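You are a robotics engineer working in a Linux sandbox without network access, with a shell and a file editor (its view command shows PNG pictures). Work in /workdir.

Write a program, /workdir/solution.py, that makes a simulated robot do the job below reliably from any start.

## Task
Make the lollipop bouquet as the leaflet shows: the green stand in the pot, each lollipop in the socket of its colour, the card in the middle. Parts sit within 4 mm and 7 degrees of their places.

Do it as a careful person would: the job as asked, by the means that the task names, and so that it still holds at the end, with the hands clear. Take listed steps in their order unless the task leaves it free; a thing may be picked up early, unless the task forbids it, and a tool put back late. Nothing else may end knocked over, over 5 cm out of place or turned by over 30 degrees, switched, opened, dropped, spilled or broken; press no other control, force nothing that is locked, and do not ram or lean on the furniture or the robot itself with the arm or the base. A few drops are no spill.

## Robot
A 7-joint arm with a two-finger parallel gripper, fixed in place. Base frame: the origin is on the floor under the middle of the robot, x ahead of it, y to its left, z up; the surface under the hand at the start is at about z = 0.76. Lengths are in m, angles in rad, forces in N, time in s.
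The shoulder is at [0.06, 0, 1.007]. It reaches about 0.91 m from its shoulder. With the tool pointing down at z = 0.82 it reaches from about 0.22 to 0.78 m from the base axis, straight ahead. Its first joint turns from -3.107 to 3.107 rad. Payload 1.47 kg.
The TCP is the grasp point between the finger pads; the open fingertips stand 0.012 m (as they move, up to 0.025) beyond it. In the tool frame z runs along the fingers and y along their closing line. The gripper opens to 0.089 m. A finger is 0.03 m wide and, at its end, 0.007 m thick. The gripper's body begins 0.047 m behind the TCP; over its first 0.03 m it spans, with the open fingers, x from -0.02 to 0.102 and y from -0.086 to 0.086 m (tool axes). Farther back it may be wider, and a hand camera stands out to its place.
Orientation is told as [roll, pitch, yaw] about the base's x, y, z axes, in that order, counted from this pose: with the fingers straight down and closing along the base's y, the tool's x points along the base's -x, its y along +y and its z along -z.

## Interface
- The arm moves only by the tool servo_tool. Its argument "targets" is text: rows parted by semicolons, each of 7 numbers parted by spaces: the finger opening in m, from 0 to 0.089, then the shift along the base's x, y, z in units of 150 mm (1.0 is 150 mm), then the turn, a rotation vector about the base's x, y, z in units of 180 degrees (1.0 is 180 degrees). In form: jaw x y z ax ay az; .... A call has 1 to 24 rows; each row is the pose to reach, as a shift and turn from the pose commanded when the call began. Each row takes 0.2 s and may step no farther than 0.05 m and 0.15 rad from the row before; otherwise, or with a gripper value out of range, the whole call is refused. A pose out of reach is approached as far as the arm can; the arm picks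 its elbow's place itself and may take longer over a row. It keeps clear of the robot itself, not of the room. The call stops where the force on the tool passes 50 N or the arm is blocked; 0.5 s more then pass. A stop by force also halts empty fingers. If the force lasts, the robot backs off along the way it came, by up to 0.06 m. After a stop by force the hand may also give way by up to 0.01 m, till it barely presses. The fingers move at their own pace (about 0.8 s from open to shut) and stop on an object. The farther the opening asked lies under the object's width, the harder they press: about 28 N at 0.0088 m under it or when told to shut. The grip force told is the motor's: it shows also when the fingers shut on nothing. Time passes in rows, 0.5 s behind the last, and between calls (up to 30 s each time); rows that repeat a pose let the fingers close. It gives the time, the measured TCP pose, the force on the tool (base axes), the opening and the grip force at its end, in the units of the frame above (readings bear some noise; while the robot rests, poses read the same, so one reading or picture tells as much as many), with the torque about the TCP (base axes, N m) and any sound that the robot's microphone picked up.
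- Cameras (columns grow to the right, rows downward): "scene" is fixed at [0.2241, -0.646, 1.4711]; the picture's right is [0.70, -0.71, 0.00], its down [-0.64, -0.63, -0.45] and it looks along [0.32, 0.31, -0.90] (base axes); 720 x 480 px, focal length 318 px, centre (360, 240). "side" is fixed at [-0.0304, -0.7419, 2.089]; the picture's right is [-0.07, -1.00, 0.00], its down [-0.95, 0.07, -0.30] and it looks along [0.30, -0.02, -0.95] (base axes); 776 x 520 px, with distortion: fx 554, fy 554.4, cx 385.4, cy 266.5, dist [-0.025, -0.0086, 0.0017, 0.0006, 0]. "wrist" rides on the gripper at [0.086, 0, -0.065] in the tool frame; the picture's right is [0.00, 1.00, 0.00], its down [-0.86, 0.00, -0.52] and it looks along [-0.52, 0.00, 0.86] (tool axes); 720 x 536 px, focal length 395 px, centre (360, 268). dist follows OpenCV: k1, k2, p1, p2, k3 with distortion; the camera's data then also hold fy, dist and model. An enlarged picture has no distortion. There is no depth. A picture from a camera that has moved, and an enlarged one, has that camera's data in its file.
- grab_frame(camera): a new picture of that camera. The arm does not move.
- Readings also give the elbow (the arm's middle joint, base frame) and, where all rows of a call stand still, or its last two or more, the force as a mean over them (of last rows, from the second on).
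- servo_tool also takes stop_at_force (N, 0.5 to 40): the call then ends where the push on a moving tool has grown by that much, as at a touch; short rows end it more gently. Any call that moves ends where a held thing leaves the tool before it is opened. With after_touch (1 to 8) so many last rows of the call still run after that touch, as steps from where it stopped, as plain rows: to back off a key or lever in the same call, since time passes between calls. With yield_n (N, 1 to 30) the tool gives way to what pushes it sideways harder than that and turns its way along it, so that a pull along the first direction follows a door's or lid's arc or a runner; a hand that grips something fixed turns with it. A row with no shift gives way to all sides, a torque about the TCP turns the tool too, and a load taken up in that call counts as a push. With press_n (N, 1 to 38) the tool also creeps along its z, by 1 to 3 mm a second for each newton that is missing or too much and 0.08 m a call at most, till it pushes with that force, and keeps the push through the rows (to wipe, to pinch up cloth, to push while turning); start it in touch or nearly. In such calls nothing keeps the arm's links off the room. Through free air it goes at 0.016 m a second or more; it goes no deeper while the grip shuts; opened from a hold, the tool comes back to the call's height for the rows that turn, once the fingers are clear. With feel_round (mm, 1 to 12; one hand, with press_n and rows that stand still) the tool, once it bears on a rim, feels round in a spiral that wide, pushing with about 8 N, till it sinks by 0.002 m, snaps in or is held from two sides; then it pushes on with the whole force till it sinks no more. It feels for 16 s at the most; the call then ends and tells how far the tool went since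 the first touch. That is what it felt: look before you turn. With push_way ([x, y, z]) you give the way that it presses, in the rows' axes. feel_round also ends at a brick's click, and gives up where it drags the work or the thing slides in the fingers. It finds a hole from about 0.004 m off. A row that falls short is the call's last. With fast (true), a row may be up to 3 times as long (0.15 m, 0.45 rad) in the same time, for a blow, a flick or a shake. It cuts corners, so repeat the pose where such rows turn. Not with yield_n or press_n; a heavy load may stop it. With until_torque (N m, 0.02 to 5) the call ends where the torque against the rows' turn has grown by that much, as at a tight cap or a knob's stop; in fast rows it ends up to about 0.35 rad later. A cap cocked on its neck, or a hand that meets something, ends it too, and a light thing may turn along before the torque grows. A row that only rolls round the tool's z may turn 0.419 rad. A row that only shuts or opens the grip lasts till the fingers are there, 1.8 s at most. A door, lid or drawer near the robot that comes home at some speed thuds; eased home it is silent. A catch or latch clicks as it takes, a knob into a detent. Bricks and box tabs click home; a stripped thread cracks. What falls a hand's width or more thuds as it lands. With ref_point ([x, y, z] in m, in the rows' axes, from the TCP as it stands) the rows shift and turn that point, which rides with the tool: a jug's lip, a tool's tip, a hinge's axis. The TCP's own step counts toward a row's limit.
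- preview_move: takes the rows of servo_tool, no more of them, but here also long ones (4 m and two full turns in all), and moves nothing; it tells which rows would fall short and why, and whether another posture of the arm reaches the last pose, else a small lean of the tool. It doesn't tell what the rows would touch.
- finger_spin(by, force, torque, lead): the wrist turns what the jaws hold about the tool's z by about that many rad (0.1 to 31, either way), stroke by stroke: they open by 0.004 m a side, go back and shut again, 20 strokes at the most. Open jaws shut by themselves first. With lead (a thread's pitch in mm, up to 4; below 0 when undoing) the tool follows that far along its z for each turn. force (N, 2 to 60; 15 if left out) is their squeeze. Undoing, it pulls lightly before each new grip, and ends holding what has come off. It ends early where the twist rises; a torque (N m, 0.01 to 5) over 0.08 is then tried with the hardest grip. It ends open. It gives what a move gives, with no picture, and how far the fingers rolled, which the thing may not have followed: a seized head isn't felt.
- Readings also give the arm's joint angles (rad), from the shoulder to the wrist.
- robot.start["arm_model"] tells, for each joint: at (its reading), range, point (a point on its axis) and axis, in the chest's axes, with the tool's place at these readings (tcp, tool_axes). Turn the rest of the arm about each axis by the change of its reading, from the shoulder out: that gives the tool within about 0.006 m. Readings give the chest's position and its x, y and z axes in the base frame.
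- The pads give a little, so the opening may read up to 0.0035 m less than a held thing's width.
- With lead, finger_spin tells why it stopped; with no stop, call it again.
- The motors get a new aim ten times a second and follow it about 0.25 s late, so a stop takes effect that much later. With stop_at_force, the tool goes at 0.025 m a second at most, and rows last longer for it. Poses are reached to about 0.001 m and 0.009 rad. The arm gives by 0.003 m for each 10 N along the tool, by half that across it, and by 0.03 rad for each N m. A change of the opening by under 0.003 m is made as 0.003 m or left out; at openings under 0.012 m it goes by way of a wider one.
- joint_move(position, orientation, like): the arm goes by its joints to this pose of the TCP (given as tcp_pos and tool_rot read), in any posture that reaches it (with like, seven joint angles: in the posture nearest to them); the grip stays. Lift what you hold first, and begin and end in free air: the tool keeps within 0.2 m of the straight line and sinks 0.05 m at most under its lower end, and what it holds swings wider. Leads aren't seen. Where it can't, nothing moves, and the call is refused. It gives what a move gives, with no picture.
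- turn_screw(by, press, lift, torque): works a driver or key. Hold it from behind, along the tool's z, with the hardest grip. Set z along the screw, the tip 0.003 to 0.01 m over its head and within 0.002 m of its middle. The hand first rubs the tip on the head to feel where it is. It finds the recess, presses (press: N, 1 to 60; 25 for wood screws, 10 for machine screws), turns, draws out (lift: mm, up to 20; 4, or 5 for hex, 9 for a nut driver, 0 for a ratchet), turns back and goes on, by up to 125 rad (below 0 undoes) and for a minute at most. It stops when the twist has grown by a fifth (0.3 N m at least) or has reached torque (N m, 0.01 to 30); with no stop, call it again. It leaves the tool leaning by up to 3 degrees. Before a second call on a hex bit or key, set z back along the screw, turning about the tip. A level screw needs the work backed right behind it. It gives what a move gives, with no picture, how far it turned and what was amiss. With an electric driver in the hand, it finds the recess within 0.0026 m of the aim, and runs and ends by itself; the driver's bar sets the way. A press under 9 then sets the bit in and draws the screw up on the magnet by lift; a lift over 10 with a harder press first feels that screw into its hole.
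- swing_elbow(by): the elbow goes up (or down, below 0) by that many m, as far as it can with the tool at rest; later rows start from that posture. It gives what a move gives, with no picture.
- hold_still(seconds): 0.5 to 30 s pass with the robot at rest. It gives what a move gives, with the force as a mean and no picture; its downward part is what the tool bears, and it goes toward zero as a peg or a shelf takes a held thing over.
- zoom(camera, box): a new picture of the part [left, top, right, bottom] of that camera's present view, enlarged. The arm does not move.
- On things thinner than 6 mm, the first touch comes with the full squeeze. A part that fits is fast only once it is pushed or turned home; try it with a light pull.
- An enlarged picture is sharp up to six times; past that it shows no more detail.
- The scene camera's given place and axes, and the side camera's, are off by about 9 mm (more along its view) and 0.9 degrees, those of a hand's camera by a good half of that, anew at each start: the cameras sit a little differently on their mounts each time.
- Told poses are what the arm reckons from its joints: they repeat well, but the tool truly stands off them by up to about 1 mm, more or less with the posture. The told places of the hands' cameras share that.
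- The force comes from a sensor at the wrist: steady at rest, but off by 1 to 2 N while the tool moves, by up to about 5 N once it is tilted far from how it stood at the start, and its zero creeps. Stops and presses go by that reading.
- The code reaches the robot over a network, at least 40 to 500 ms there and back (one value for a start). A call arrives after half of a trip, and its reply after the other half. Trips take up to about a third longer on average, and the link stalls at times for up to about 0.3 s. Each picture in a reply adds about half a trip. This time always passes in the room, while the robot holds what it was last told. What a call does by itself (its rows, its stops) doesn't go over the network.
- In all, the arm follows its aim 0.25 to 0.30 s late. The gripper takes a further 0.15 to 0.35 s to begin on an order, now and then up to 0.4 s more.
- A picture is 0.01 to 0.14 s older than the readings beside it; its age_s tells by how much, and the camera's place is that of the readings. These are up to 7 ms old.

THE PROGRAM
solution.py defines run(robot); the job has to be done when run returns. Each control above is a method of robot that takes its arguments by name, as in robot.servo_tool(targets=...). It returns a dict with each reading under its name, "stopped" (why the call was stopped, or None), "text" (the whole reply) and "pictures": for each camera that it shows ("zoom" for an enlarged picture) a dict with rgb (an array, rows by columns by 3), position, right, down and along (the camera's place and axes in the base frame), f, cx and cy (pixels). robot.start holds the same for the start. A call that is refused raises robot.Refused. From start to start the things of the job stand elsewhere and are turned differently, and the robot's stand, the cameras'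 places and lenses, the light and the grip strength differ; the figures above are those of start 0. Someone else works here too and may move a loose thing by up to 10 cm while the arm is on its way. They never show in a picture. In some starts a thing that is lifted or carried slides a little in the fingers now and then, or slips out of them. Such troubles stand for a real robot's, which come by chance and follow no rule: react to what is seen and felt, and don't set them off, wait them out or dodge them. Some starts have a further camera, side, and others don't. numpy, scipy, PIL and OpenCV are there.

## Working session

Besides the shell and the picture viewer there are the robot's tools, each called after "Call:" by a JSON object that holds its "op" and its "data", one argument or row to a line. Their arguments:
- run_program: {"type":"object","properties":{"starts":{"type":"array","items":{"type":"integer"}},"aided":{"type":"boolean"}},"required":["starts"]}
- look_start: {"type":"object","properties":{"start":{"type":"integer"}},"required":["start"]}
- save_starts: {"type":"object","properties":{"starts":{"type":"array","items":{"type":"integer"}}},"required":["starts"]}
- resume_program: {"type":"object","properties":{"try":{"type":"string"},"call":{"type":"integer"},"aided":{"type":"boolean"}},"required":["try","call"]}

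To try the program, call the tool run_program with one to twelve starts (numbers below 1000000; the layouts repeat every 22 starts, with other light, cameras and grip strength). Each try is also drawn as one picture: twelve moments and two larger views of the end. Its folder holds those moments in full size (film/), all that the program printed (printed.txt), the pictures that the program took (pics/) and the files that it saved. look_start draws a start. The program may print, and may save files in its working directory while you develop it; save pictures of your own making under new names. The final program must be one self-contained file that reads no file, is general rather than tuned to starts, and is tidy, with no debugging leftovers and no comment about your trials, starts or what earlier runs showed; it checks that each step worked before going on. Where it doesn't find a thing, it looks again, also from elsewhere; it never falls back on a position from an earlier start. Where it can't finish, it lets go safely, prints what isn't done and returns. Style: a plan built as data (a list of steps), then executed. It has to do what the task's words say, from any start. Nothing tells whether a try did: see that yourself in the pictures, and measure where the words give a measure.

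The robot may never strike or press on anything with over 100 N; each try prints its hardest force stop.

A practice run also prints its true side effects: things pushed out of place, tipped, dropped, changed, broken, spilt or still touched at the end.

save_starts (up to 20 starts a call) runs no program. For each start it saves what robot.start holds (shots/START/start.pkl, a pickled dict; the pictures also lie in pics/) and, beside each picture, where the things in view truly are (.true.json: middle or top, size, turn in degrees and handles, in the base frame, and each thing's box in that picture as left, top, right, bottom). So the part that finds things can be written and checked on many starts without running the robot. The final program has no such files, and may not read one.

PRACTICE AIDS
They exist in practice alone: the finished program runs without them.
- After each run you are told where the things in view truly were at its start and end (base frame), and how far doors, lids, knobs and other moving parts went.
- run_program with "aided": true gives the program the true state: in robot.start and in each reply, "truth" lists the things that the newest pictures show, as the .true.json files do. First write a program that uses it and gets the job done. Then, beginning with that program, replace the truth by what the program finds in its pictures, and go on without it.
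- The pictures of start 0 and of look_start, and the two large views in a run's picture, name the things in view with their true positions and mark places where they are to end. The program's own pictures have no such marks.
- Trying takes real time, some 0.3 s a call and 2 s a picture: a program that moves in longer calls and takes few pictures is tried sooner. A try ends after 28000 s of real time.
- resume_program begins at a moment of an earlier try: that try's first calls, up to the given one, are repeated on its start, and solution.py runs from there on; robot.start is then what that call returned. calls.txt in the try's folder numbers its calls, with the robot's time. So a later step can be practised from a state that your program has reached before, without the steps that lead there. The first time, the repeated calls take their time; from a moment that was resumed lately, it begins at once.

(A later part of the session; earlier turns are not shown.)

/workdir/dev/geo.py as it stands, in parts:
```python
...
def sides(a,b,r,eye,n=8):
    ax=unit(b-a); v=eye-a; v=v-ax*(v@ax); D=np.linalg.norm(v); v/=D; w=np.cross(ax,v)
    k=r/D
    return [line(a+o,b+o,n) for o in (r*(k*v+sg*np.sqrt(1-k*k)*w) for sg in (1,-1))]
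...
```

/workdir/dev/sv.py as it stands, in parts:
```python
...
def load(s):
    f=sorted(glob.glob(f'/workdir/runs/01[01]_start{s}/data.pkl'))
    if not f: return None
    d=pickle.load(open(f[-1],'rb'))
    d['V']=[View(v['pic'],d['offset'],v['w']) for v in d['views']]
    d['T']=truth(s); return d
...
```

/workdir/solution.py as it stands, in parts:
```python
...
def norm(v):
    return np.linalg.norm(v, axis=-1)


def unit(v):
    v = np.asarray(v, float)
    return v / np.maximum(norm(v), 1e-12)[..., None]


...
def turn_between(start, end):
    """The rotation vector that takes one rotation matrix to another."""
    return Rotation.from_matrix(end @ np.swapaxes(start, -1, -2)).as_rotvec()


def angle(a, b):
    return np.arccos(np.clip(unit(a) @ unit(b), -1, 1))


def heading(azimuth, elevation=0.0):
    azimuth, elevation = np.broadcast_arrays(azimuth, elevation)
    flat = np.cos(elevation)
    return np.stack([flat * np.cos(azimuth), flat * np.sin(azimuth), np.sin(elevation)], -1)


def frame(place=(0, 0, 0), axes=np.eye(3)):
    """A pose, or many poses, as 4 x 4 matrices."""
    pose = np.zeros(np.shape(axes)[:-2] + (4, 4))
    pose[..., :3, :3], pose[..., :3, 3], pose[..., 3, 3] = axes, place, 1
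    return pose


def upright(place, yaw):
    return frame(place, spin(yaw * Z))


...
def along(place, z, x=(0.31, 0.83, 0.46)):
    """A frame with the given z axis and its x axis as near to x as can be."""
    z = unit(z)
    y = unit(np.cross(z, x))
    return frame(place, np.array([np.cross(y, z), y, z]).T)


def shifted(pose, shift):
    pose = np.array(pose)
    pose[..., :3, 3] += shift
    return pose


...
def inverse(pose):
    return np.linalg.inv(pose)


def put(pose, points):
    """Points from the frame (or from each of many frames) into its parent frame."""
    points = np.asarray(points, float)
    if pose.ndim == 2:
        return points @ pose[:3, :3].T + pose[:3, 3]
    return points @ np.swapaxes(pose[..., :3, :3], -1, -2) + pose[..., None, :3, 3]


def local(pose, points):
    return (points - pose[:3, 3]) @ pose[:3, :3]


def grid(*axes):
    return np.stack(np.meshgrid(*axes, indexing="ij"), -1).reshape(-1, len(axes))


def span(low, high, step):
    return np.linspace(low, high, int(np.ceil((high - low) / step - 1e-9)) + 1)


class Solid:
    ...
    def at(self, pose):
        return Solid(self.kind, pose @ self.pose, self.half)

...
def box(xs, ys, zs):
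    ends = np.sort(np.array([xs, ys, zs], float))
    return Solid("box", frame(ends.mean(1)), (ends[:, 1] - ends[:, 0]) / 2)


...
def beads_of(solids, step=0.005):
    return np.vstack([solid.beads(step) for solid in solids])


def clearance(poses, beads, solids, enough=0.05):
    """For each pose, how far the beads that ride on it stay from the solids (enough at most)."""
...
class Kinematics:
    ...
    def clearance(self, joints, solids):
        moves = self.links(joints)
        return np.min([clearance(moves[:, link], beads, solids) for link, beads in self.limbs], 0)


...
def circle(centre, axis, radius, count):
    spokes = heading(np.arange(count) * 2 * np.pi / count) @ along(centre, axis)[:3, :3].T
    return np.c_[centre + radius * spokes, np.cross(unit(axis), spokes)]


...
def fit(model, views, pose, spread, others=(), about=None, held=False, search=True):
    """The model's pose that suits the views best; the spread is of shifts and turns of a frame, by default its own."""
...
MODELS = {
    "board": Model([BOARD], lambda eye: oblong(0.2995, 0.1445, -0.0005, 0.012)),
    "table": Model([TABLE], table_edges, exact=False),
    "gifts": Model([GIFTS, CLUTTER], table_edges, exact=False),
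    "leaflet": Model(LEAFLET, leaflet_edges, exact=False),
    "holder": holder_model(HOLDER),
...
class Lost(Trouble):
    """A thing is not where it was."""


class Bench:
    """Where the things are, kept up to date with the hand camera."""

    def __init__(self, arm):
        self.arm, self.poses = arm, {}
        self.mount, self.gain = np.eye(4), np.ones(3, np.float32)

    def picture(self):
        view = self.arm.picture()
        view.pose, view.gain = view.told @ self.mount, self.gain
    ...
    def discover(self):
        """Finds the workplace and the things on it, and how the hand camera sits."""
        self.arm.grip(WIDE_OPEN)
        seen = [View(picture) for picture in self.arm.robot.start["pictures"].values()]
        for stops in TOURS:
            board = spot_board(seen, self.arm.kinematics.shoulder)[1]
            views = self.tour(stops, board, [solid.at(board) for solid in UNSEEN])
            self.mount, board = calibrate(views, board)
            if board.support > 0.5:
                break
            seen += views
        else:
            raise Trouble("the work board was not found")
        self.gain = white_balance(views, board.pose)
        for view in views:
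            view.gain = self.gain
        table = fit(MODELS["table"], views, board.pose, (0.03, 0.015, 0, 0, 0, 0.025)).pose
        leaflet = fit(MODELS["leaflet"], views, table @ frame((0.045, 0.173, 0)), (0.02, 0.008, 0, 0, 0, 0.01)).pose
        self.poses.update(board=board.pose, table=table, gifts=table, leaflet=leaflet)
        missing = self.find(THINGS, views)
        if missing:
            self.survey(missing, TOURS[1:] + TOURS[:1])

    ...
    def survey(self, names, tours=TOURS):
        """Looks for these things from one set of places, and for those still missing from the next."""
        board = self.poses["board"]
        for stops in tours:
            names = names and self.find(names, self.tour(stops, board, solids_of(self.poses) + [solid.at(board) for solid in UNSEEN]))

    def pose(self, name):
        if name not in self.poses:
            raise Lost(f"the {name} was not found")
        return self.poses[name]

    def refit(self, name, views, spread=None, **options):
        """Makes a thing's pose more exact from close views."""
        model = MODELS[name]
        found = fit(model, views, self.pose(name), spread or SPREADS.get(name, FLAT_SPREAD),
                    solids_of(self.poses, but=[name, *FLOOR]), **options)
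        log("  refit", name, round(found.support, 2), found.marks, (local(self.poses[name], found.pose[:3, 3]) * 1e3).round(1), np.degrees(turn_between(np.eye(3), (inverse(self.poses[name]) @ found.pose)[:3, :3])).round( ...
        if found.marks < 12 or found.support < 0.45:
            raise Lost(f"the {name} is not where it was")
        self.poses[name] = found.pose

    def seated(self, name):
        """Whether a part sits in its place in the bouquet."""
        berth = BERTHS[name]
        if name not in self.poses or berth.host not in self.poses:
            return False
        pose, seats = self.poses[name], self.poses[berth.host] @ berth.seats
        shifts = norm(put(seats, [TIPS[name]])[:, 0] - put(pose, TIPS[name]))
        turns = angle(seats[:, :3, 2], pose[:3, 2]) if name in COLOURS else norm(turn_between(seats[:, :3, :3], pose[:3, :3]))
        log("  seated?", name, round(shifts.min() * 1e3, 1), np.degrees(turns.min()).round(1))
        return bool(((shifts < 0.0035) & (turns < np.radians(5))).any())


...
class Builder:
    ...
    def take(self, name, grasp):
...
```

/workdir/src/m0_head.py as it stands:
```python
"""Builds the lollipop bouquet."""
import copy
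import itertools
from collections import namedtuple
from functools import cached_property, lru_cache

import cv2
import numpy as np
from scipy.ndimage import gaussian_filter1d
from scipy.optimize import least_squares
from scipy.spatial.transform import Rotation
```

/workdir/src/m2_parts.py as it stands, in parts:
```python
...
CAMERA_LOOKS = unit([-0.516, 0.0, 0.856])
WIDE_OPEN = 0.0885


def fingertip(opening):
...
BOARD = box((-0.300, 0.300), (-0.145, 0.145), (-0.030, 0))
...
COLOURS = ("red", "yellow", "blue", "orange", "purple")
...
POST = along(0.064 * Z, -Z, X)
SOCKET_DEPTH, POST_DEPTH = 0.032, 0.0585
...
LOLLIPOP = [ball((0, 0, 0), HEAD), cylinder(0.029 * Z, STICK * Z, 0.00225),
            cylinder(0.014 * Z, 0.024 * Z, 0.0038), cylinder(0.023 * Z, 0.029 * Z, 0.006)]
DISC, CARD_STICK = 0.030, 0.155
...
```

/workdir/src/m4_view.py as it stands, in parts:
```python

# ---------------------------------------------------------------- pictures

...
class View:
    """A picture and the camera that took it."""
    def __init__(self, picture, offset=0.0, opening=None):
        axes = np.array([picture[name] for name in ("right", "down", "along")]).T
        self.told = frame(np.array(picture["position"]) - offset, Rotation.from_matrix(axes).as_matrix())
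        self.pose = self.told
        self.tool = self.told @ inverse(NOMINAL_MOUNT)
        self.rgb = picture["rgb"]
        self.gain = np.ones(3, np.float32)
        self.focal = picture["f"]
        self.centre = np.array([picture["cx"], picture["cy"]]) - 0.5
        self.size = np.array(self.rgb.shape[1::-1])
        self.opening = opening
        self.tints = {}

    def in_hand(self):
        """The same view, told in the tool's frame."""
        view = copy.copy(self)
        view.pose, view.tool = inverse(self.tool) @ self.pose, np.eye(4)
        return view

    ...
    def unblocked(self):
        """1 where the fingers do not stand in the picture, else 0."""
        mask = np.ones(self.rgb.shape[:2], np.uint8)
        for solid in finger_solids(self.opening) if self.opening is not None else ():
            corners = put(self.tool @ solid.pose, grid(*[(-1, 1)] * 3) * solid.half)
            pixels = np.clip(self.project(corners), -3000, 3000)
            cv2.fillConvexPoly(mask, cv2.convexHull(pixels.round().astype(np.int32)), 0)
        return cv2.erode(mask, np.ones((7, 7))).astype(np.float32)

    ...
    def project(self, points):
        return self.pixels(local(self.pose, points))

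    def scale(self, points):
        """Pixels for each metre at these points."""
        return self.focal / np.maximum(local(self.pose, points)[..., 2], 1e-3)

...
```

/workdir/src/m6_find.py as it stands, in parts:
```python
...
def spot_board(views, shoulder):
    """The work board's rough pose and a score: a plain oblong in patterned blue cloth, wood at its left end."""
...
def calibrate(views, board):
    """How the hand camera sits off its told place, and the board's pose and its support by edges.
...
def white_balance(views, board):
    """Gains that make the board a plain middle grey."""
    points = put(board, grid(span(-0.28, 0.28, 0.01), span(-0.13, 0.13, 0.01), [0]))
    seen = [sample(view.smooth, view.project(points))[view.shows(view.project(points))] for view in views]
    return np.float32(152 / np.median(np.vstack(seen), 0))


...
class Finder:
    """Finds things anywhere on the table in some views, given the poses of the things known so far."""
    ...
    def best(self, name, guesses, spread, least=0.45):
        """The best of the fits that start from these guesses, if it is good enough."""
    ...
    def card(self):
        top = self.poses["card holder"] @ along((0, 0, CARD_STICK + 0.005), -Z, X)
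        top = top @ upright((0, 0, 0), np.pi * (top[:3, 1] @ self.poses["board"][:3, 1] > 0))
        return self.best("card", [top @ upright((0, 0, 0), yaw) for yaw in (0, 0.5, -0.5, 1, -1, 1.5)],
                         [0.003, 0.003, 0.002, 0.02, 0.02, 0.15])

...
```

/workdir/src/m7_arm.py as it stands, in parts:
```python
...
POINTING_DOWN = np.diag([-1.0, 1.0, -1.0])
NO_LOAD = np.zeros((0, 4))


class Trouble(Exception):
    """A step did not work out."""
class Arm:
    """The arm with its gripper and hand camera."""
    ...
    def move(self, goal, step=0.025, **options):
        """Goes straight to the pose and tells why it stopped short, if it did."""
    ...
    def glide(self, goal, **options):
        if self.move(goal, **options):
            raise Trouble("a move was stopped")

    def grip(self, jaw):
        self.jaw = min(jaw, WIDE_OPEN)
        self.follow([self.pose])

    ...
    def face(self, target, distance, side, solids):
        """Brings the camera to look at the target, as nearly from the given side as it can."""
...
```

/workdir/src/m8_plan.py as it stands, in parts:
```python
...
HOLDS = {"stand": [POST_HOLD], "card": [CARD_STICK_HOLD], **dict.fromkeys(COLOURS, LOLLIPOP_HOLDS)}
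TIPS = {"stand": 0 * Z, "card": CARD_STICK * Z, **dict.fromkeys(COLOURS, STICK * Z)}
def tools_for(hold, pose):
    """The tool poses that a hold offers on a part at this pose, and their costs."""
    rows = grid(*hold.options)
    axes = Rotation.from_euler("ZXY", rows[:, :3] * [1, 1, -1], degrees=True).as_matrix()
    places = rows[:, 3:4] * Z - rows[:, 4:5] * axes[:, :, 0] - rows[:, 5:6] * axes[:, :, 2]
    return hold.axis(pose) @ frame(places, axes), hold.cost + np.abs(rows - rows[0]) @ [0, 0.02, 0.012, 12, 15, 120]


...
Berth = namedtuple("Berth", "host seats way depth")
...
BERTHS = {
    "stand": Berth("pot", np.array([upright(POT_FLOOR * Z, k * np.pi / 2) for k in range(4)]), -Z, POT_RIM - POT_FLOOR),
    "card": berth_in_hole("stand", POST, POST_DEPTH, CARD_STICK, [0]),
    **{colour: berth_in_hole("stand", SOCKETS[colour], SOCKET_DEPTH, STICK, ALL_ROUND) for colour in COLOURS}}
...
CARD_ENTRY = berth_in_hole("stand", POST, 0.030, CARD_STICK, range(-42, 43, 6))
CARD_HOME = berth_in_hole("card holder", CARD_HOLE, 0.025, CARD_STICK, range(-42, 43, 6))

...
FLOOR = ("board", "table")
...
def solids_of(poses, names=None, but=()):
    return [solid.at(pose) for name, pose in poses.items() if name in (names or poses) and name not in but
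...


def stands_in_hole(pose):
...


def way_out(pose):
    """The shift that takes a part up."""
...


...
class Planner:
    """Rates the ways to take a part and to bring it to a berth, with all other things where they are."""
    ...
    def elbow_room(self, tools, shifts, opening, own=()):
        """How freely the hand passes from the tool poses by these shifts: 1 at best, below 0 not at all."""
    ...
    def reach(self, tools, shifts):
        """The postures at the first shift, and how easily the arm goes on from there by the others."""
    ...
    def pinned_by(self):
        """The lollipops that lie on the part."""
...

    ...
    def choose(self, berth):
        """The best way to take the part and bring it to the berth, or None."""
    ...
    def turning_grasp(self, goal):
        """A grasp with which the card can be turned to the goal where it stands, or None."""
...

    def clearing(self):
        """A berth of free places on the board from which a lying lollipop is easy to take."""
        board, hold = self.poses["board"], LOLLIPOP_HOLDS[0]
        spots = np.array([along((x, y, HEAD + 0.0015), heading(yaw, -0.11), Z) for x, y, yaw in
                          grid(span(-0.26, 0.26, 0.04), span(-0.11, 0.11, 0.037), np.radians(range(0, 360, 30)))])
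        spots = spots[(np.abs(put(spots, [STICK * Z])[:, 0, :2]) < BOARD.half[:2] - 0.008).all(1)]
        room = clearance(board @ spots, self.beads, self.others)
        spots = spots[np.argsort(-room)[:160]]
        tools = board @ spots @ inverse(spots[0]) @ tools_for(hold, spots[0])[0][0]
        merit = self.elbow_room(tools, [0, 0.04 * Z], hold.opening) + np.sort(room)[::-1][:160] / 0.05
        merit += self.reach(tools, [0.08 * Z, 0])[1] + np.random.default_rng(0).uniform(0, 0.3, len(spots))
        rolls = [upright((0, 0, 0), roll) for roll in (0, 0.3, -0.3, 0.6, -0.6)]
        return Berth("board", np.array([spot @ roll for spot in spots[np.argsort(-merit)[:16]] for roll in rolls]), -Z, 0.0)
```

```bash
cd /workdir; cp -r src /tmp/src_before_exec
python3 - <<'EOF'
import re
def sub(path, old, new):
    s=open(path).read(); assert s.count(old)==1,(path,old,s.count(old)); open(path,'w').write(s.replace(old,new))

sub('src/m0_head.py','from collections import namedtuple','from collections import defaultdict, namedtuple')

# the held part blocks the view, too
sub('src/m4_view.py','''        self.opening = opening
        self.tints = {}''','''        self.opening, self.load = opening, NO_LOAD
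        self.tints = {}''')
sub('src/m4_view.py','''        """1 where the fingers do not stand in the picture, else 0."""''','''        """1 where neither the fingers nor their load stand in the picture, else 0."""''')
sub('src/m4_view.py','''        return cv2.erode(mask,''','''        centres = put(self.tool, self.load[:, :3])
        for pixel, radius in zip(self.project(centres), (self.load[:, 3] + 0.007) * self.scale(centres)):
            if radius < 500:
                cv2.circle(mask, pixel.round().astype(int).tolist(), int(radius), 0, -1)
        return cv2.erode(mask,''')
sub('src/m7_arm.py','NO_LOAD = np.zeros((0, 4))\n','')
sub('src/m2_parts.py','WIDE_OPEN = 0.0885\n','WIDE_OPEN = 0.0885\nNO_LOAD = np.zeros((0, 4))\n')

sub('src/m6_find.py','''        top = self.poses["card holder"] @ along((0, 0, CARD_STICK + 0.005), -Z, X)
        top = top @ upright((0, 0, 0), np.pi * (top[:3, 1] @ self.poses["board"][:3, 1] > 0))
        return self.best("card", [top @ upright((0, 0, 0), yaw) for yaw in (0, 0.5, -0.5, 1, -1, 1.5)],
                         [0.003, 0.003, 0.002, 0.02, 0.02, 0.15])''','''        places = []
        if "card holder" in self.poses:
            top = self.poses["card holder"] @ along((0, 0, CARD_STICK + 0.005), -Z, X)
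            places.append(top @ upright((0, 0, 0), np.pi * (top[:3, 1] @ self.poses["board"][:3, 1] > 0)))
        if "stand" in self.poses:
            places += [self.poses["stand"] @ POST @ frame((depth - CARD_STICK) * Z) for depth in (POST_DEPTH, 0.035)]
        guesses = [place @ upright((0, 0, 0), yaw) for yaw in (0, 0.5, -0.5, 1, -1, 1.5) for place in places]
        return self.best("card", guesses, [0.003, 0.003, 0.004, 0.02, 0.02, 0.15])''')

sub('src/m8_plan.py',open('src/m8_plan.py').read()[open('src/m8_plan.py').read().index('    def clearing(self):'):],'''    def clearing(self, resting):
        """A berth of free places on the board for the part, resting like this, from which it is easy to take."""
        board, hold = self.poses["board"], HOLDS[self.name][0]
        resting = frame(axes=resting)
        resting[2, 3] = 0.001 - (put(resting, self.beads[:, :3])[:, 2] - self.beads[:, 3]).min()
        spots = np.array([upright((x, y, 0), yaw) @ resting for x, y, yaw in
                          grid(span(-0.26, 0.26, 0.04), span(-0.11, 0.11, 0.037), np.radians(range(0, 360, 30)))])
        spots = spots[(np.abs(put(spots, self.beads[:, :3])[..., :2]) < BOARD.half[:2] - 0.008).all((1, 2))]
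        room = clearance(board @ spots, self.beads, self.others)
        roomy = np.argsort(-room)[:160]
        spots = spots[roomy]
        tools = board @ spots @ inverse(resting) @ tools_for(hold, resting)[0][0]
        merit = room[roomy] / 0.05 + self.elbow_room(tools, [0, 0.04 * Z], hold.opening)
        merit += self.reach(tools, [0.08 * Z, 0])[1] + np.random.default_rng(0).uniform(0, 0.3, len(spots))
        rolls = [upright((0, 0, 0), roll) for roll in (0, 0.3, -0.3, 0.6, -0.6)]
        seats = [spot @ roll for spot in spots[np.argsort(-merit)[:16]] for roll in rolls]
        return Berth("board", np.array(seats), -Z, 0.0)

    def parking(self):
        """The berth where the part can wait."""
        if self.name == "card":
            return CARD_HOME
        return self.clearing(np.eye(3) if self.name == "stand" else along((0, 0, 0), heading(0, -0.113), Z)[:3, :3])
''')
EOF
cat > src/m9_bench.py <<'EOF'


# ---------------------------------------------------------------- keeping track of the things

BOUQUET = ("pot", "stand", "card", *COLOURS)
THINGS = ("holder", "card holder", *BOUQUET)

# Each stop of a tour has the camera's place, 0.38 m over the board, and the point on the board that it looks at.
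TOURS = [[((-0.36, -0.14), (-0.31, -0.05)), ((-0.30, 0.10), (-0.28, -0.05)), ((-0.05, 0.10), (-0.05, -0.07)),
          ((0.20, 0.07), (0.15, -0.07)), ((0.18, -0.18), (0.17, -0.04)), ((-0.08, -0.15), (-0.08, -0.05))],
         [((-0.16, -0.10), (-0.10, 0.08)), ((0.12, -0.10), (0.10, 0.08)), ((0.30, -0.10), (0.28, 0.02)),
          ((0.04, -0.02), (0.00, -0.10)), ((-0.22, 0.00), (-0.30, 0.05)), ((-0.45, 0.05), (-0.48, 0.02)),
          ((-0.48, -0.15), (-0.45, -0.05))]]

# What the arm keeps clear of, in the board's frame, before it has seen the things.
UNSEEN = [box((-1.0, 0.45), (-0.2, 1.0), (-0.05, 0.0)), box((-0.4, 0.3), (0.15, 0.4), (0, 0.27)),
          box((-0.4, 0.3), (-0.15, 0.15), (0, 0.09)), box((0.12, 0.36), (-0.05, 0.15), (0, 0.2))]

# How far a thing may lie off its known pose, along and about its own axes.
SPREADS = {**dict.fromkeys(THINGS, (0.003, 0.003, 0.001, 0, 0, 0.04)),
           "stand": (0.003, 0.003, 0.001, 0.004, 0.004, 0.04), "card": (0.002, 0.002, 0.001, 0.015, 0.015, 0.06),
           **dict.fromkeys(COLOURS, (0.0012, 0.003, 0.003, 0.04, 0.015, 0))}


class Lost(Trouble):
    """A thing is not where it was."""


class Bench:
    """Where the things are, kept up to date with the hand camera."""

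    def __init__(self, arm):
        self.arm, self.poses = arm, {}
        self.mount, self.gain = np.eye(4), np.ones(3, np.float32)

    def picture(self):
        view = self.arm.picture()
        view.pose, view.gain = view.told @ self.mount, self.gain
        log_view(view, self)
        return view

    def tour(self, stops, board, solids):
        views = []
        for eye, target in stops:
            eye, target = put(board, [[*eye, 0.38], [*target, 0]])
            self.arm.face(target, norm(eye - target), eye - target, solids + [solid.at(board) for solid in UNSEEN])
            views.append(self.picture())
            views[-1].load = self.arm.load
        return views

    def discover(self):
        """Finds the workplace and the things on it, and how the hand camera sits."""
        self.arm.grip(WIDE_OPEN)
        seen = [View(picture) for picture in self.arm.robot.start["pictures"].values()]
        for stops in TOURS:
            board = spot_board(seen, self.arm.kinematics.shoulder)[1]
            views = self.tour(stops, board, [])
            self.mount, board = calibrate(views, board)
            if board.support > 0.5:
                break
            seen += views
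        else:
            raise Trouble("the work board was not found")
        self.gain = white_balance(views, board.pose)
        for view in views:
            view.gain = self.gain
        table = fit(MODELS["table"], views, board.pose, (0.03, 0.015, 0, 0, 0, 0.025)).pose
        leaflet = fit(MODELS["leaflet"], views, table @ frame((0.045, 0.173, 0)), (0.02, 0.008, 0, 0, 0, 0.01)).pose
        self.poses.update(board=board.pose, table=table, gifts=table, leaflet=leaflet)
        self.survey(self.find(THINGS, views), TOURS[::-1])

    def find(self, names, views):
        """Finds these things in the views, first where they were, and tells which of them it could not find."""
        missing = []
        for name in names:
            guesses = [self.poses.pop(name)] if name in self.poses else []
            if name in BERTHS and BERTHS[name].host in self.poses:
                guesses += list(self.poses[BERTHS[name].host] @ BERTHS[name].seats[:4 if name == "stand" else 1])
            finder = Finder(views, self.poses)
            pose = finder.best(name, guesses, SPREADS[name], 0.62)
            pose = finder.find(name) if pose is None else pose
            if pose is None:
                missing.append(name)
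            else:
                self.poses[name] = pose
            log("found", name, None if pose is None else (local(self.poses["board"], pose[:3, 3]) * 1e3).round(1))
        return missing

    def survey(self, names, tours=TOURS):
        """Looks for these things from one set of places, and for those still missing from the next."""
        for stops in tours:
            if names:
                names = self.find(names, self.tour(stops, self.poses["board"], solids_of(self.poses)))

    def review(self):
        """Looks at the bouquet from above and from two sides."""
        middle, board = put(self.pose("pot"), 0.15 * Z), self.poses["board"][:3, :3]
        views = []
        for side in (heading(-2.4, 0.8), heading(-0.7, 0.8), Z):
            self.arm.face(middle, 0.26, board @ side, solids_of(self.poses))
            views.append(self.picture())
        self.survey(self.find(BOUQUET, views))

    def pose(self, name):
        if name not in self.poses:
            raise Lost(f"the {name} was not found")
        return self.poses[name]

    def refit(self, name, views):
        """Makes a thing's pose more exact from close views, and tells whether they show enough of it for that."""
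        found = fit(MODELS[name], views, self.pose(name), SPREADS[name], solids_of(self.poses, but=[name, *FLOOR]))
        log("  refit", name, round(found.support, 2), found.marks, (local(self.poses[name], found.pose[:3, 3]) * 1e3).round(1), np.degrees(turn_between(np.eye(3), (inverse(self.poses[name]) @ found.pose)[:3, :3])).round(1), "doubt", (found.doubt * 1e3).round(1))
        if found.marks < 20:
            return False
        if found.support < 0.45:
            raise Lost(f"the {name} is not where it was")
        self.poses[name] = found.pose
        return True

    def sits(self, name, berth, shift=0.0035, turn=5.0):
        """Whether a part lies within a shift and a turn (in degrees) of a seat in the berth."""
        if name not in self.poses or berth.host not in self.poses:
            return False
        pose, seats = self.poses[name], self.poses[berth.host] @ berth.seats
        shifts = norm(put(seats, [TIPS[name] / 2])[:, 0] - put(pose, TIPS[name] / 2))
        turns = norm(turn_between(seats[:, :3, :3], pose[:3, :3]))
        if name in COLOURS:
            turns = angle(seats[:, :3, 2], pose[:3, 2])
        return bool(((shifts < shift) & (turns < np.radians(turn))).any())

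    def seated(self, name):
        """Whether a part sits in its place in the bouquet."""
        return self.sits(name, BERTHS[name], turn=4.0 if name == "card" else 5.0)

    def in_post(self, name):
        """Whether the card's stick stands in the post, however deep and however turned."""
        if name not in self.poses or "stand" not in self.poses:
            return False
        tip = local(self.poses["stand"] @ POST, put(self.poses[name], TIPS[name]))
        return bool(stands_in_hole(self.poses[name]) and norm(tip[:2]) < 0.006 and tip[2] > 0.01)
EOF
cat > src/m9b_work.py <<'EOF'


# ---------------------------------------------------------------- handling the parts

# How far a part may have moved in the fingers, along and about the tool's axes.
SLIDE = np.array([0.002, 0.0005, 0.002, 0.02, 0.06, 0.02])


class Hand:
    """Takes parts and puts them into berths."""

    def __init__(self, robot):
        self.arm = Arm(robot)
        self.bench = Bench(self.arm)
        self.poses = self.bench.poses
        self.part = self.grasp = self.held = self.glimpse = None
        self.refuge = []
        self.tried = defaultdict(list)

    def planner(self, name):
        self.bench.pose(name)
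        return Planner(self.arm.kinematics, self.poses, name, self.tried[name])

    def travel(self, posture):
        self.refuge = []
        self.arm.travel(posture, solids_of(self.poses, but=[self.part]))

    def withdraw(self):
        """Goes back into free air."""
        while self.refuge:
            self.arm.move(self.refuge.pop(0), step=0.01, stop_at_force=15)

    def gripping(self, hold):
        return 0.4 * hold.width < self.arm.width and abs(self.arm.width - hold.width) < 0.005

    def hold_on(self, name, grasp, held):
        self.part, self.grasp, self.held = name, grasp, held
        self.arm.load = beads_of([solid.at(held) for solid in MODELS[name].bulk], 0.01)
        self.poses[name] = self.arm.pose @ held

    def let_go(self):
        self.poses[self.part] = self.arm.pose @ self.held
        self.part, self.glimpse, self.arm.load = None, None, NO_LOAD
        self.arm.grip(self.grasp.hold.opening)

    def release(self):
        """Opens the fingers and draws them back."""
        self.let_go()
        self.refuge = [shifted(self.arm.pose, -0.06 * self.arm.pose[:3, 2])]
        self.withdraw()

    def inspect(self):
        """Takes a picture and finds how the part lies in the fingers; the picture before helps if it agrees."""
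        if not self.gripping(self.grasp.hold):
            raise Lost(f"the {self.part} left the fingers")
        view = self.bench.picture()
        others = [solid.at(inverse(view.tool)) for solid in solids_of(self.poses, but=[self.part, *FLOOR])]

        def attempt(views, guess, spread):
            return fit(MODELS[self.part], views, guess, spread, others, frame(0.015 * Z), held=True)

        glimpse = view.in_hand()
        found = attempt([glimpse], self.held, SLIDE)
        wide = attempt([glimpse], self.held, 3.5 * SLIDE)
        log("  single", round(found.support, 2), (put(found.pose, TIPS[self.part]) * 1e3).round(1), "wide", round(wide.support, 2), (put(wide.pose, TIPS[self.part]) * 1e3).round(1))
        if wide.support > found.support + 0.08:
            found = attempt([glimpse], wide.pose, SLIDE)
        elif self.glimpse:
            both = attempt([glimpse, self.glimpse], found.pose, SLIDE)
            found = both if both.support > 0.88 * found.support else found
        log("  held", self.part, round(found.support, 2), found.marks, "at", (found.pose[:3, 3] * 1e3).round(1), "tip", (put(found.pose, TIPS[self.part]) * 1e3).round(1), "turn", np.degrees(turn_between(self.held[:3, :3], found.pose[:3, :3])).round(1))
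        if found.support < 0.35:
            raise Trouble(f"the {self.part} does not show in the fingers")
        self.glimpse = glimpse
        self.hold_on(self.part, self.grasp, found.pose)
        return view

    def seize(self, name, grasp):
        """Closes in on the part by sight and grips it."""
        arm, hold = self.arm, grasp.hold
        relative = inverse(self.poses[name]) @ grasp.tool
        arm.grip(hold.opening)
        self.travel(grasp.posture)
        self.refuge = [arm.pose]
        views = []
        for share in (0.45, 0.3):
            views.append(self.bench.picture())
            self.bench.refit(name, views)
            tool = self.poses[name] @ relative
            if norm(tool[:3, 3] - grasp.tool[:3, 3]) > 0.008:
                raise Lost(f"the {name} has moved")
            arm.glide(shifted(tool, share * grasp.hover), step=0.005, stop_at_force=4)
        self.refuge = [shifted(tool, grasp.hover)]
        self.tried[name].append(tool)
        if arm.move(tool, step=0.003, stop_at_force=4):
            if norm(arm.pose[:3, 3] - tool[:3, 3]) > 0.003:
                raise Trouble("the fingers met something")
            arm.glide(shifted(arm.pose, 0.001 * unit(grasp.hover)))
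        arm.grip(max(hold.width - 0.012, 0))
        if not self.gripping(hold):
            arm.grip(hold.opening)
            raise Lost(f"the fingers missed the {name}")
        self.hold_on(name, grasp, inverse(relative))

    def lift(self):
        top = shifted(self.arm.pose, way_out(self.poses[self.part]))
        if self.arm.move(top, step=0.005, stop_at_force=12):
            self.let_go()
            raise Trouble("the part does not come up")
        self.refuge = []
        self.inspect()

    def tool_for(self, berth, seat, height=0.0):
        """The tool's pose that holds the part this far over a seat."""
        return self.poses[berth.host] @ shifted(seat, -height * berth.way) @ inverse(self.held)

    def aim(self, berth, seat):
        """Brings the part just over the berth's mouth by sight; False if the way needs planning anew."""
        planned = self.tool_for(berth, seat, berth.depth + 0.005)
        for _ in range(5):
            view = self.inspect()
            seen = not berth.depth or self.bench.refit(berth.host, [view])
            tool = self.tool_for(berth, seat, berth.depth + (0.005 if seen else 0.015))
            if norm(tool[:3, 3] - planned[:3, 3]) > 0.018:
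                return False
            change = norm(tool[:3, 3] - self.arm.pose[:3, 3])
            self.refuge = [self.tool_for(berth, seat, berth.depth + 0.035)]
            self.arm.glide(tool, step=0.005, stop_at_force=5)
            if change < 0.002 or not berth.depth:
                break
        return True

    def push(self, berth, seat):
        """Lowers the part until it bears, and tells whether it is then in its seat."""
        self.arm.move(self.tool_for(berth, seat, -0.002), step=0.002, stop_at_force=6)
        log("push", self.part, "short", round((self.tool_for(berth, seat)[:3, 3] - self.arm.pose[:3, 3]) @ self.poses[berth.host][:3, :3] @ berth.way * 1e3, 1), self.arm.force)
        if not berth.depth:
            return self.bench.sits(self.part, berth, 0.012, 20)
        self.glimpse = None
        self.bench.refit(berth.host, [self.inspect()])
        log_seat(self.bench, self.part, berth)
        return self.bench.sits(self.part, berth, 0.0045, 6)

    def bring(self, berth):
        """Puts the held part into the berth."""
        name = self.part
        for _ in range(5):
            self.withdraw()
            self.hold_on(name, self.grasp, self.held)
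            self.bench.pose(berth.host)
            delivery = self.planner(name).delivery([self.grasp._replace(tool=self.arm.pose)], berth)
            if not delivery:
                raise Trouble(f"the {name} cannot be brought to its place as it is held")
            self.travel(delivery.posture)
            try:
                if self.aim(berth, delivery.seat) and self.push(berth, delivery.seat):
                    return self.release()
            except Lost:
                if not self.gripping(self.grasp.hold):
                    raise
                self.look_around()
        raise Trouble(f"the {name} does not go in")

    def carry(self, name, delivery, berth):
        log("== carry", name, berth.host, delivery.grasp.hold[0], delivery.grasp.hold.opening, round(delivery.grasp.merit, 2), round(delivery.merit, 2))
        self.seize(name, delivery.grasp)
        self.lift()
        self.bring(berth)

    def look_around(self):
        """Finds all things anew but the one in the hand."""
        self.withdraw()
        if self.part:
            self.poses.pop(self.part, None)
        else:
            self.arm.grip(WIDE_OPEN if self.arm.room(self.arm.joints, solids_of(self.poses))[0] > 0.03 else self.arm.jaw)
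        self.bench.survey([name for name in THINGS if name != self.part])

    def put_down(self):
        """Puts the held part aside: in its resting pose if it can, else as it is held."""
        self.hold_on(self.part, self.grasp, self.held)
        planner = self.planner(self.part)
        try:
            self.bring(planner.parking())
        except Trouble:
            if self.gripping(self.grasp.hold):
                self.bring(planner.clearing(self.poses["board"][:3, :3].T @ planner.pose[:3, :3]))

    def recover(self):
        """After a trouble: gets the hand clear and empty, and finds the things anew."""
        for _ in range(3):
            try:
                self.withdraw()
                if self.part:
                    self.arm.grip(self.arm.jaw)
                    if self.gripping(self.grasp.hold):
                        self.put_down()
                if self.part:
                    self.let_go()
                return self.look_around()
            except Trouble as trouble:
                print(f"While recovering: {trouble}.")
                log(traceback.format_exc())


# ---------------------------------------------------------------- the steps
# A step's action is tried until its check holds. It is told how often it was tried before, and dares more each time.

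def lay_aside(hand, colour):
    """Lays a lollipop down where it is easy to take; False if it cannot be taken."""
    planner = hand.planner(colour)
    berth = planner.parking()
    delivery = planner.choose(berth)
    if delivery:
        hand.carry(colour, delivery, berth)
        hand.bench.refit(colour, [hand.bench.picture()])
    return bool(delivery)


def make_room(hand, name):
    """Lays aside the nearest loose lollipop that can be taken."""
    own, beads = solids_of(hand.poses, [name]), beads_of(LOLLIPOP)
    gaps = {colour: clearance(hand.poses[colour], beads, own)[0] for colour in COLOURS
            if colour != name and colour in hand.poses and not hand.bench.seated(colour)}
    return any(lay_aside(hand, colour) for colour in sorted(gaps, key=gaps.get) if gaps[colour] < 0.045)


def place_stand(hand, name, tries):
    planner, berth = hand.planner(name), BERTHS[name]
    if planner.pinned_by() and tries < 3 and make_room(hand, name):
        return
    toward_back = (hand.bench.pose("pot") @ berth.seats)[:, :3, 1] @ hand.poses["board"][:3, 1]
    for seats in (berth.seats[[toward_back.argmax()]], berth.seats):
        choice = berth._replace(seats=seats)
        delivery = planner.choose(choice)
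        if delivery:
            hand.carry(name, delivery, choice)
            hand.bench.refit(name, [hand.bench.picture()])
            return
        if tries < 2 and make_room(hand, name):
            return
    raise Trouble("no grasp was found")


def place_lollipop(hand, colour, tries):
    planner, berth = hand.planner(colour), BERTHS[colour]
    if planner.pinned_by() and tries < 2:
        return
    delivery = planner.choose(berth)
    log("plan", colour, tries, delivery and round(delivery.merit, 2))
    if delivery and delivery.merit > 2.2 - 1.2 * tries:
        hand.carry(colour, delivery, berth)
        hand.bench.refit(colour, [hand.bench.picture()])
    elif tries and not lay_aside(hand, colour) and tries > 2 and not make_room(hand, colour):
        raise Trouble("no grasp was found")


def insert_card(hand, name, tries):
    delivery = hand.planner(name).choose(CARD_ENTRY)
    if not delivery:
        raise Trouble("no grasp was found")
    hand.carry(name, delivery, CARD_ENTRY)
    hand.poses[name] = hand.poses[name] @ frame((POST_DEPTH - CARD_ENTRY.depth) * Z)
    hand.bench.review()


def turn_card(hand, name, tries):
    """Turns the card toward its place, by a stroke that the arm can make, and sets it down to the post's bottom."""
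    berth, planner = BERTHS[name], hand.planner(name)
    turn = turn_between(planner.pose[:3, :3], (hand.poses["stand"] @ berth.seats[0])[:3, :3]) @ Z
    for stroke in (3.2, 0.8, 0.4):
        seat = upright((0, 0, 0), np.clip(turn, -stroke, stroke) - turn) @ berth.seats[0]
        grasp = planner.turning_grasp(hand.poses["stand"] @ seat)
        if grasp:
            log("== turn", np.degrees(turn).round(1), stroke, grasp.hold.solid, round(grasp.merit, 2))
            hand.seize(name, grasp)
            tool = hand.tool_for(berth, seat)
            tool[:2, 3] += (hand.poses[name] @ inverse(hand.poses["stand"] @ seat))[:2, 3] * 0
            hand.arm.move(tool, step=0.002, stop_at_force=6)
            hand.release()
            return hand.bench.review()
    raise Trouble("no grasp was found")


# Stages follow the leaflet's order; within a stage the order is free.
Step = namedtuple("Step", "stage words part action check")
PLAN = [Step(1, "the green stand in the pot", "stand", place_stand, Bench.seated),
        *(Step(2, f"the {colour} lollipop in its socket", colour, place_lollipop, Bench.seated) for colour in COLOURS),
        Step(3, "the card in the middle", "card", insert_card, Bench.in_post),
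        Step(4, "the card facing the red lollipop", "card", turn_card, Bench.seated)]
MOST_TRIES = 9


def open_steps(plan, bench):
    return [step for step in plan if not step.check(bench, step.part)]


def execute(plan, hand):
    tries = dict.fromkeys(plan, 0)
    while steps := open_steps(plan, hand.bench):
        step = min(steps, key=lambda step: (step.stage, tries[step]))
        if tries[step] == MOST_TRIES:
            return
        try:
            step.action(hand, step.part, tries[step])
        except Trouble as trouble:
            print(f"Trouble with {step.words}: {trouble}.")
            log(traceback.format_exc())
            hand.recover()
        tries[step] += 1
        log_seat(hand.bench, step.part, BERTHS[step.part])


def run(robot):
    hand = Hand(robot)
    try:
        hand.bench.discover()
        execute(PLAN, hand)
        hand.arm.face(hand.bench.pose("pot")[:3, 3], 0.48, Z, solids_of(hand.poses))
    except Trouble as trouble:
        print(f"Stopped: {trouble}.")
    left = open_steps(PLAN, hand.bench)
    print("Not done: " + "; ".join(step.words for step in left) + "." if left else "The bouquet is done.")
EOF
cat > dev/devlog.py <<'EOF'


import pickle, time, traceback
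_VIEWS = []
def log(*a):
    with open('log.txt', 'a') as f: print(*a, file=f)
def log_view(view, bench):
    _VIEWS.append(dict(told=view.told, pose=view.pose, opening=view.opening, gain=view.gain, poses=dict(bench.poses), joints=bench.arm.joints, offset=bench.arm.offset, mount=bench.mount, load=bench.arm.load))
    log('  picture', len(_VIEWS) - 1)
    pickle.dump(_VIEWS, open('views.pkl', 'wb'))
def log_seat(bench, name, berth):
    if name in bench.poses and berth.host in bench.poses:
        pose, seats = bench.poses[name], bench.poses[berth.host] @ berth.seats
        k = norm(turn_between(seats[:, :3, :3], pose[:3, :3])).argmin(); rel = inverse(seats[k]) @ pose
        log('  seat', name, ((put(rel, TIPS[name] / 2) - TIPS[name] / 2) * 1e3).round(1), np.degrees(turn_between(np.eye(3), rel[:3, :3])).round(1))
np.set_printoptions(precision=3, suppress=True, linewidth=170)
EOF
python3 - <<'EOF'
s=open('/workdir/src/m9b_work.py').read()
s=s.replace('''            tool = hand.tool_for(berth, seat)
            tool[:2, 3] += (hand.poses[name] @ inverse(hand.poses["stand"] @ seat))[:2, 3] * 0
            hand.arm.move(tool, step=0.002, stop_at_force=6)
''','''            goal = hand.poses["stand"] @ seat
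            goal[:2, 3] = hand.poses[name][:2, 3]
            hand.arm.move(goal @ inverse(hand.held), step=0.002, stop_at_force=6)
''')
open('/workdir/src/m9b_work.py','w').write(s)
EOF
cat > dev/mk.sh <<'EOF'
#!/bin/sh
cd /workdir; cat src/m*.py dev/devlog.py > solution.py; python3 -m py_compile solution.py && python3 -m pyflakes solution.py 2>/dev/null; rm -rf __pycache__
EOF
chmod +x dev/mk.sh; dev/mk.sh; wc solution.py
```

```text
 1749  9790 84705 solution.py
```

Call:
{"op": "run_program", "data": {
  "starts": [0]
}}

```text
start 0: the program ran to its end; ended at 1194 s after 710 calls; force stops 0; side effects: pop blue on the floor; picture: runs/014_start0/film.png
truly, at the start (base frame, m): pink flower pot middle [0.416, -0.587, 0.802], turned -45.0 degrees; green stand middle [0.166, -0.605, 0.801], turned -89.0 degrees; red lollipop middle [0.333, -0.521, 0.778], turned -78.0 degrees; yellow lollipop middle [0.713, -0.273, 0.769], turned 78.0 degrees; blue lollipop middle [0.289, -0.457, 0.775], turned 57.0 degrees; orange lollipop middle [0.535, -0.2, 0.769], turned -118.0 degrees; purple lollipop middle [0.422, -0.38, 0.778], turned 168.0 degrees; round greeting card middle [0.273, -0.741, 0.867], turned -135.0 degrees; lollipop holder middle [0.534, -0.392, 0.784], turned -135.0 degrees; grey work board middle [0.4, -0.527, 0.764], turned -135.0 degrees
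truly, at the end (base frame, m): pink flower pot middle [0.416, -0.587, 0.802], turned -45.0 degrees; green stand middle [0.416, -0.587, 0.851], turned -135.0 degrees; red lollipop middle [0.385, -0.557, 0.888], turned -62.0 degrees; yellow lollipop middle [0.378, -0.607, 0.888], turned 83.0 degrees; blue lollipop middle [0.24, -0.288, 0.009], turned 51.0 degrees; orange lollipop middle [0.458, -0.594, 0.888], turned 139.0 degrees; purple lollipop middle [0.435, -0.549, 0.888], turned 69.0 degrees; round greeting card middle [0.272, -0.742, 0.866], turned -135.0 degrees; grey work board middle [0.4, -0.527, 0.764], turned -135.0 degrees; leaflet middle [0.552, -0.757, 0.893], turned -135.0 degrees; lollipop holder middle [0.534, -0.393, 0.784], turned -135.0 degrees; card holder middle [0.272, -0.739, 0.784], turned -135.0 degrees
truly, parts that move: upper blank right front tab turns from 90 (shut) to 0 (open) degrees: -0 at the start, -0 to -0 on the way, -0 at the end; lower blank right front tab turns from 90 (shut) to 0 (open) degrees: -0 at the start, -0 to -0 on the way, -0 at the end; upper blank front wall turns from 90 (shut) to 0 (open) degrees: 0 at the start, 0 to 0 on the way, 0 at the end; lower blank front wall turns from 90 (shut) to 0 (open) degrees: 0 at the start, 0 to 0 on the way, 0 at the end; upper blank right wall turns from 90 (shut) to 0 (open) degrees: 0 at the start, 0 to 0 on the way, 0 at the end
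Trouble with the orange lollipop in its socket: the part does not come up.
Trouble with the yellow lollipop in its socket: the yellow does not go in.
While recovering: the yellow left the fingers.
Trouble with the blue lollipop in its socket: the blue does not go in.
While recovering: the blue does not go in.
While recovering: the blue does not go in.
While recovering: the blue does not go in.
Trouble with the blue lollipop in its socket: the blue is not where it was.
Trouble with the blue lollipop in its socket: the blue was not found.
Trouble with the blue lollipop in its socket: the blue was not found.
Trouble with the blue lollipop in its socket: the blue was not found.
Trouble with the blue lollipop in its socket: the blue was not found.
Trouble with the blue lollipop in its socket: the blue was not found.
Trouble with the blue lollipop in its socket: the blue was not found.
Not done: the blue lollipop in its socket; the card in the middle; the card facing the red lollipop.
```

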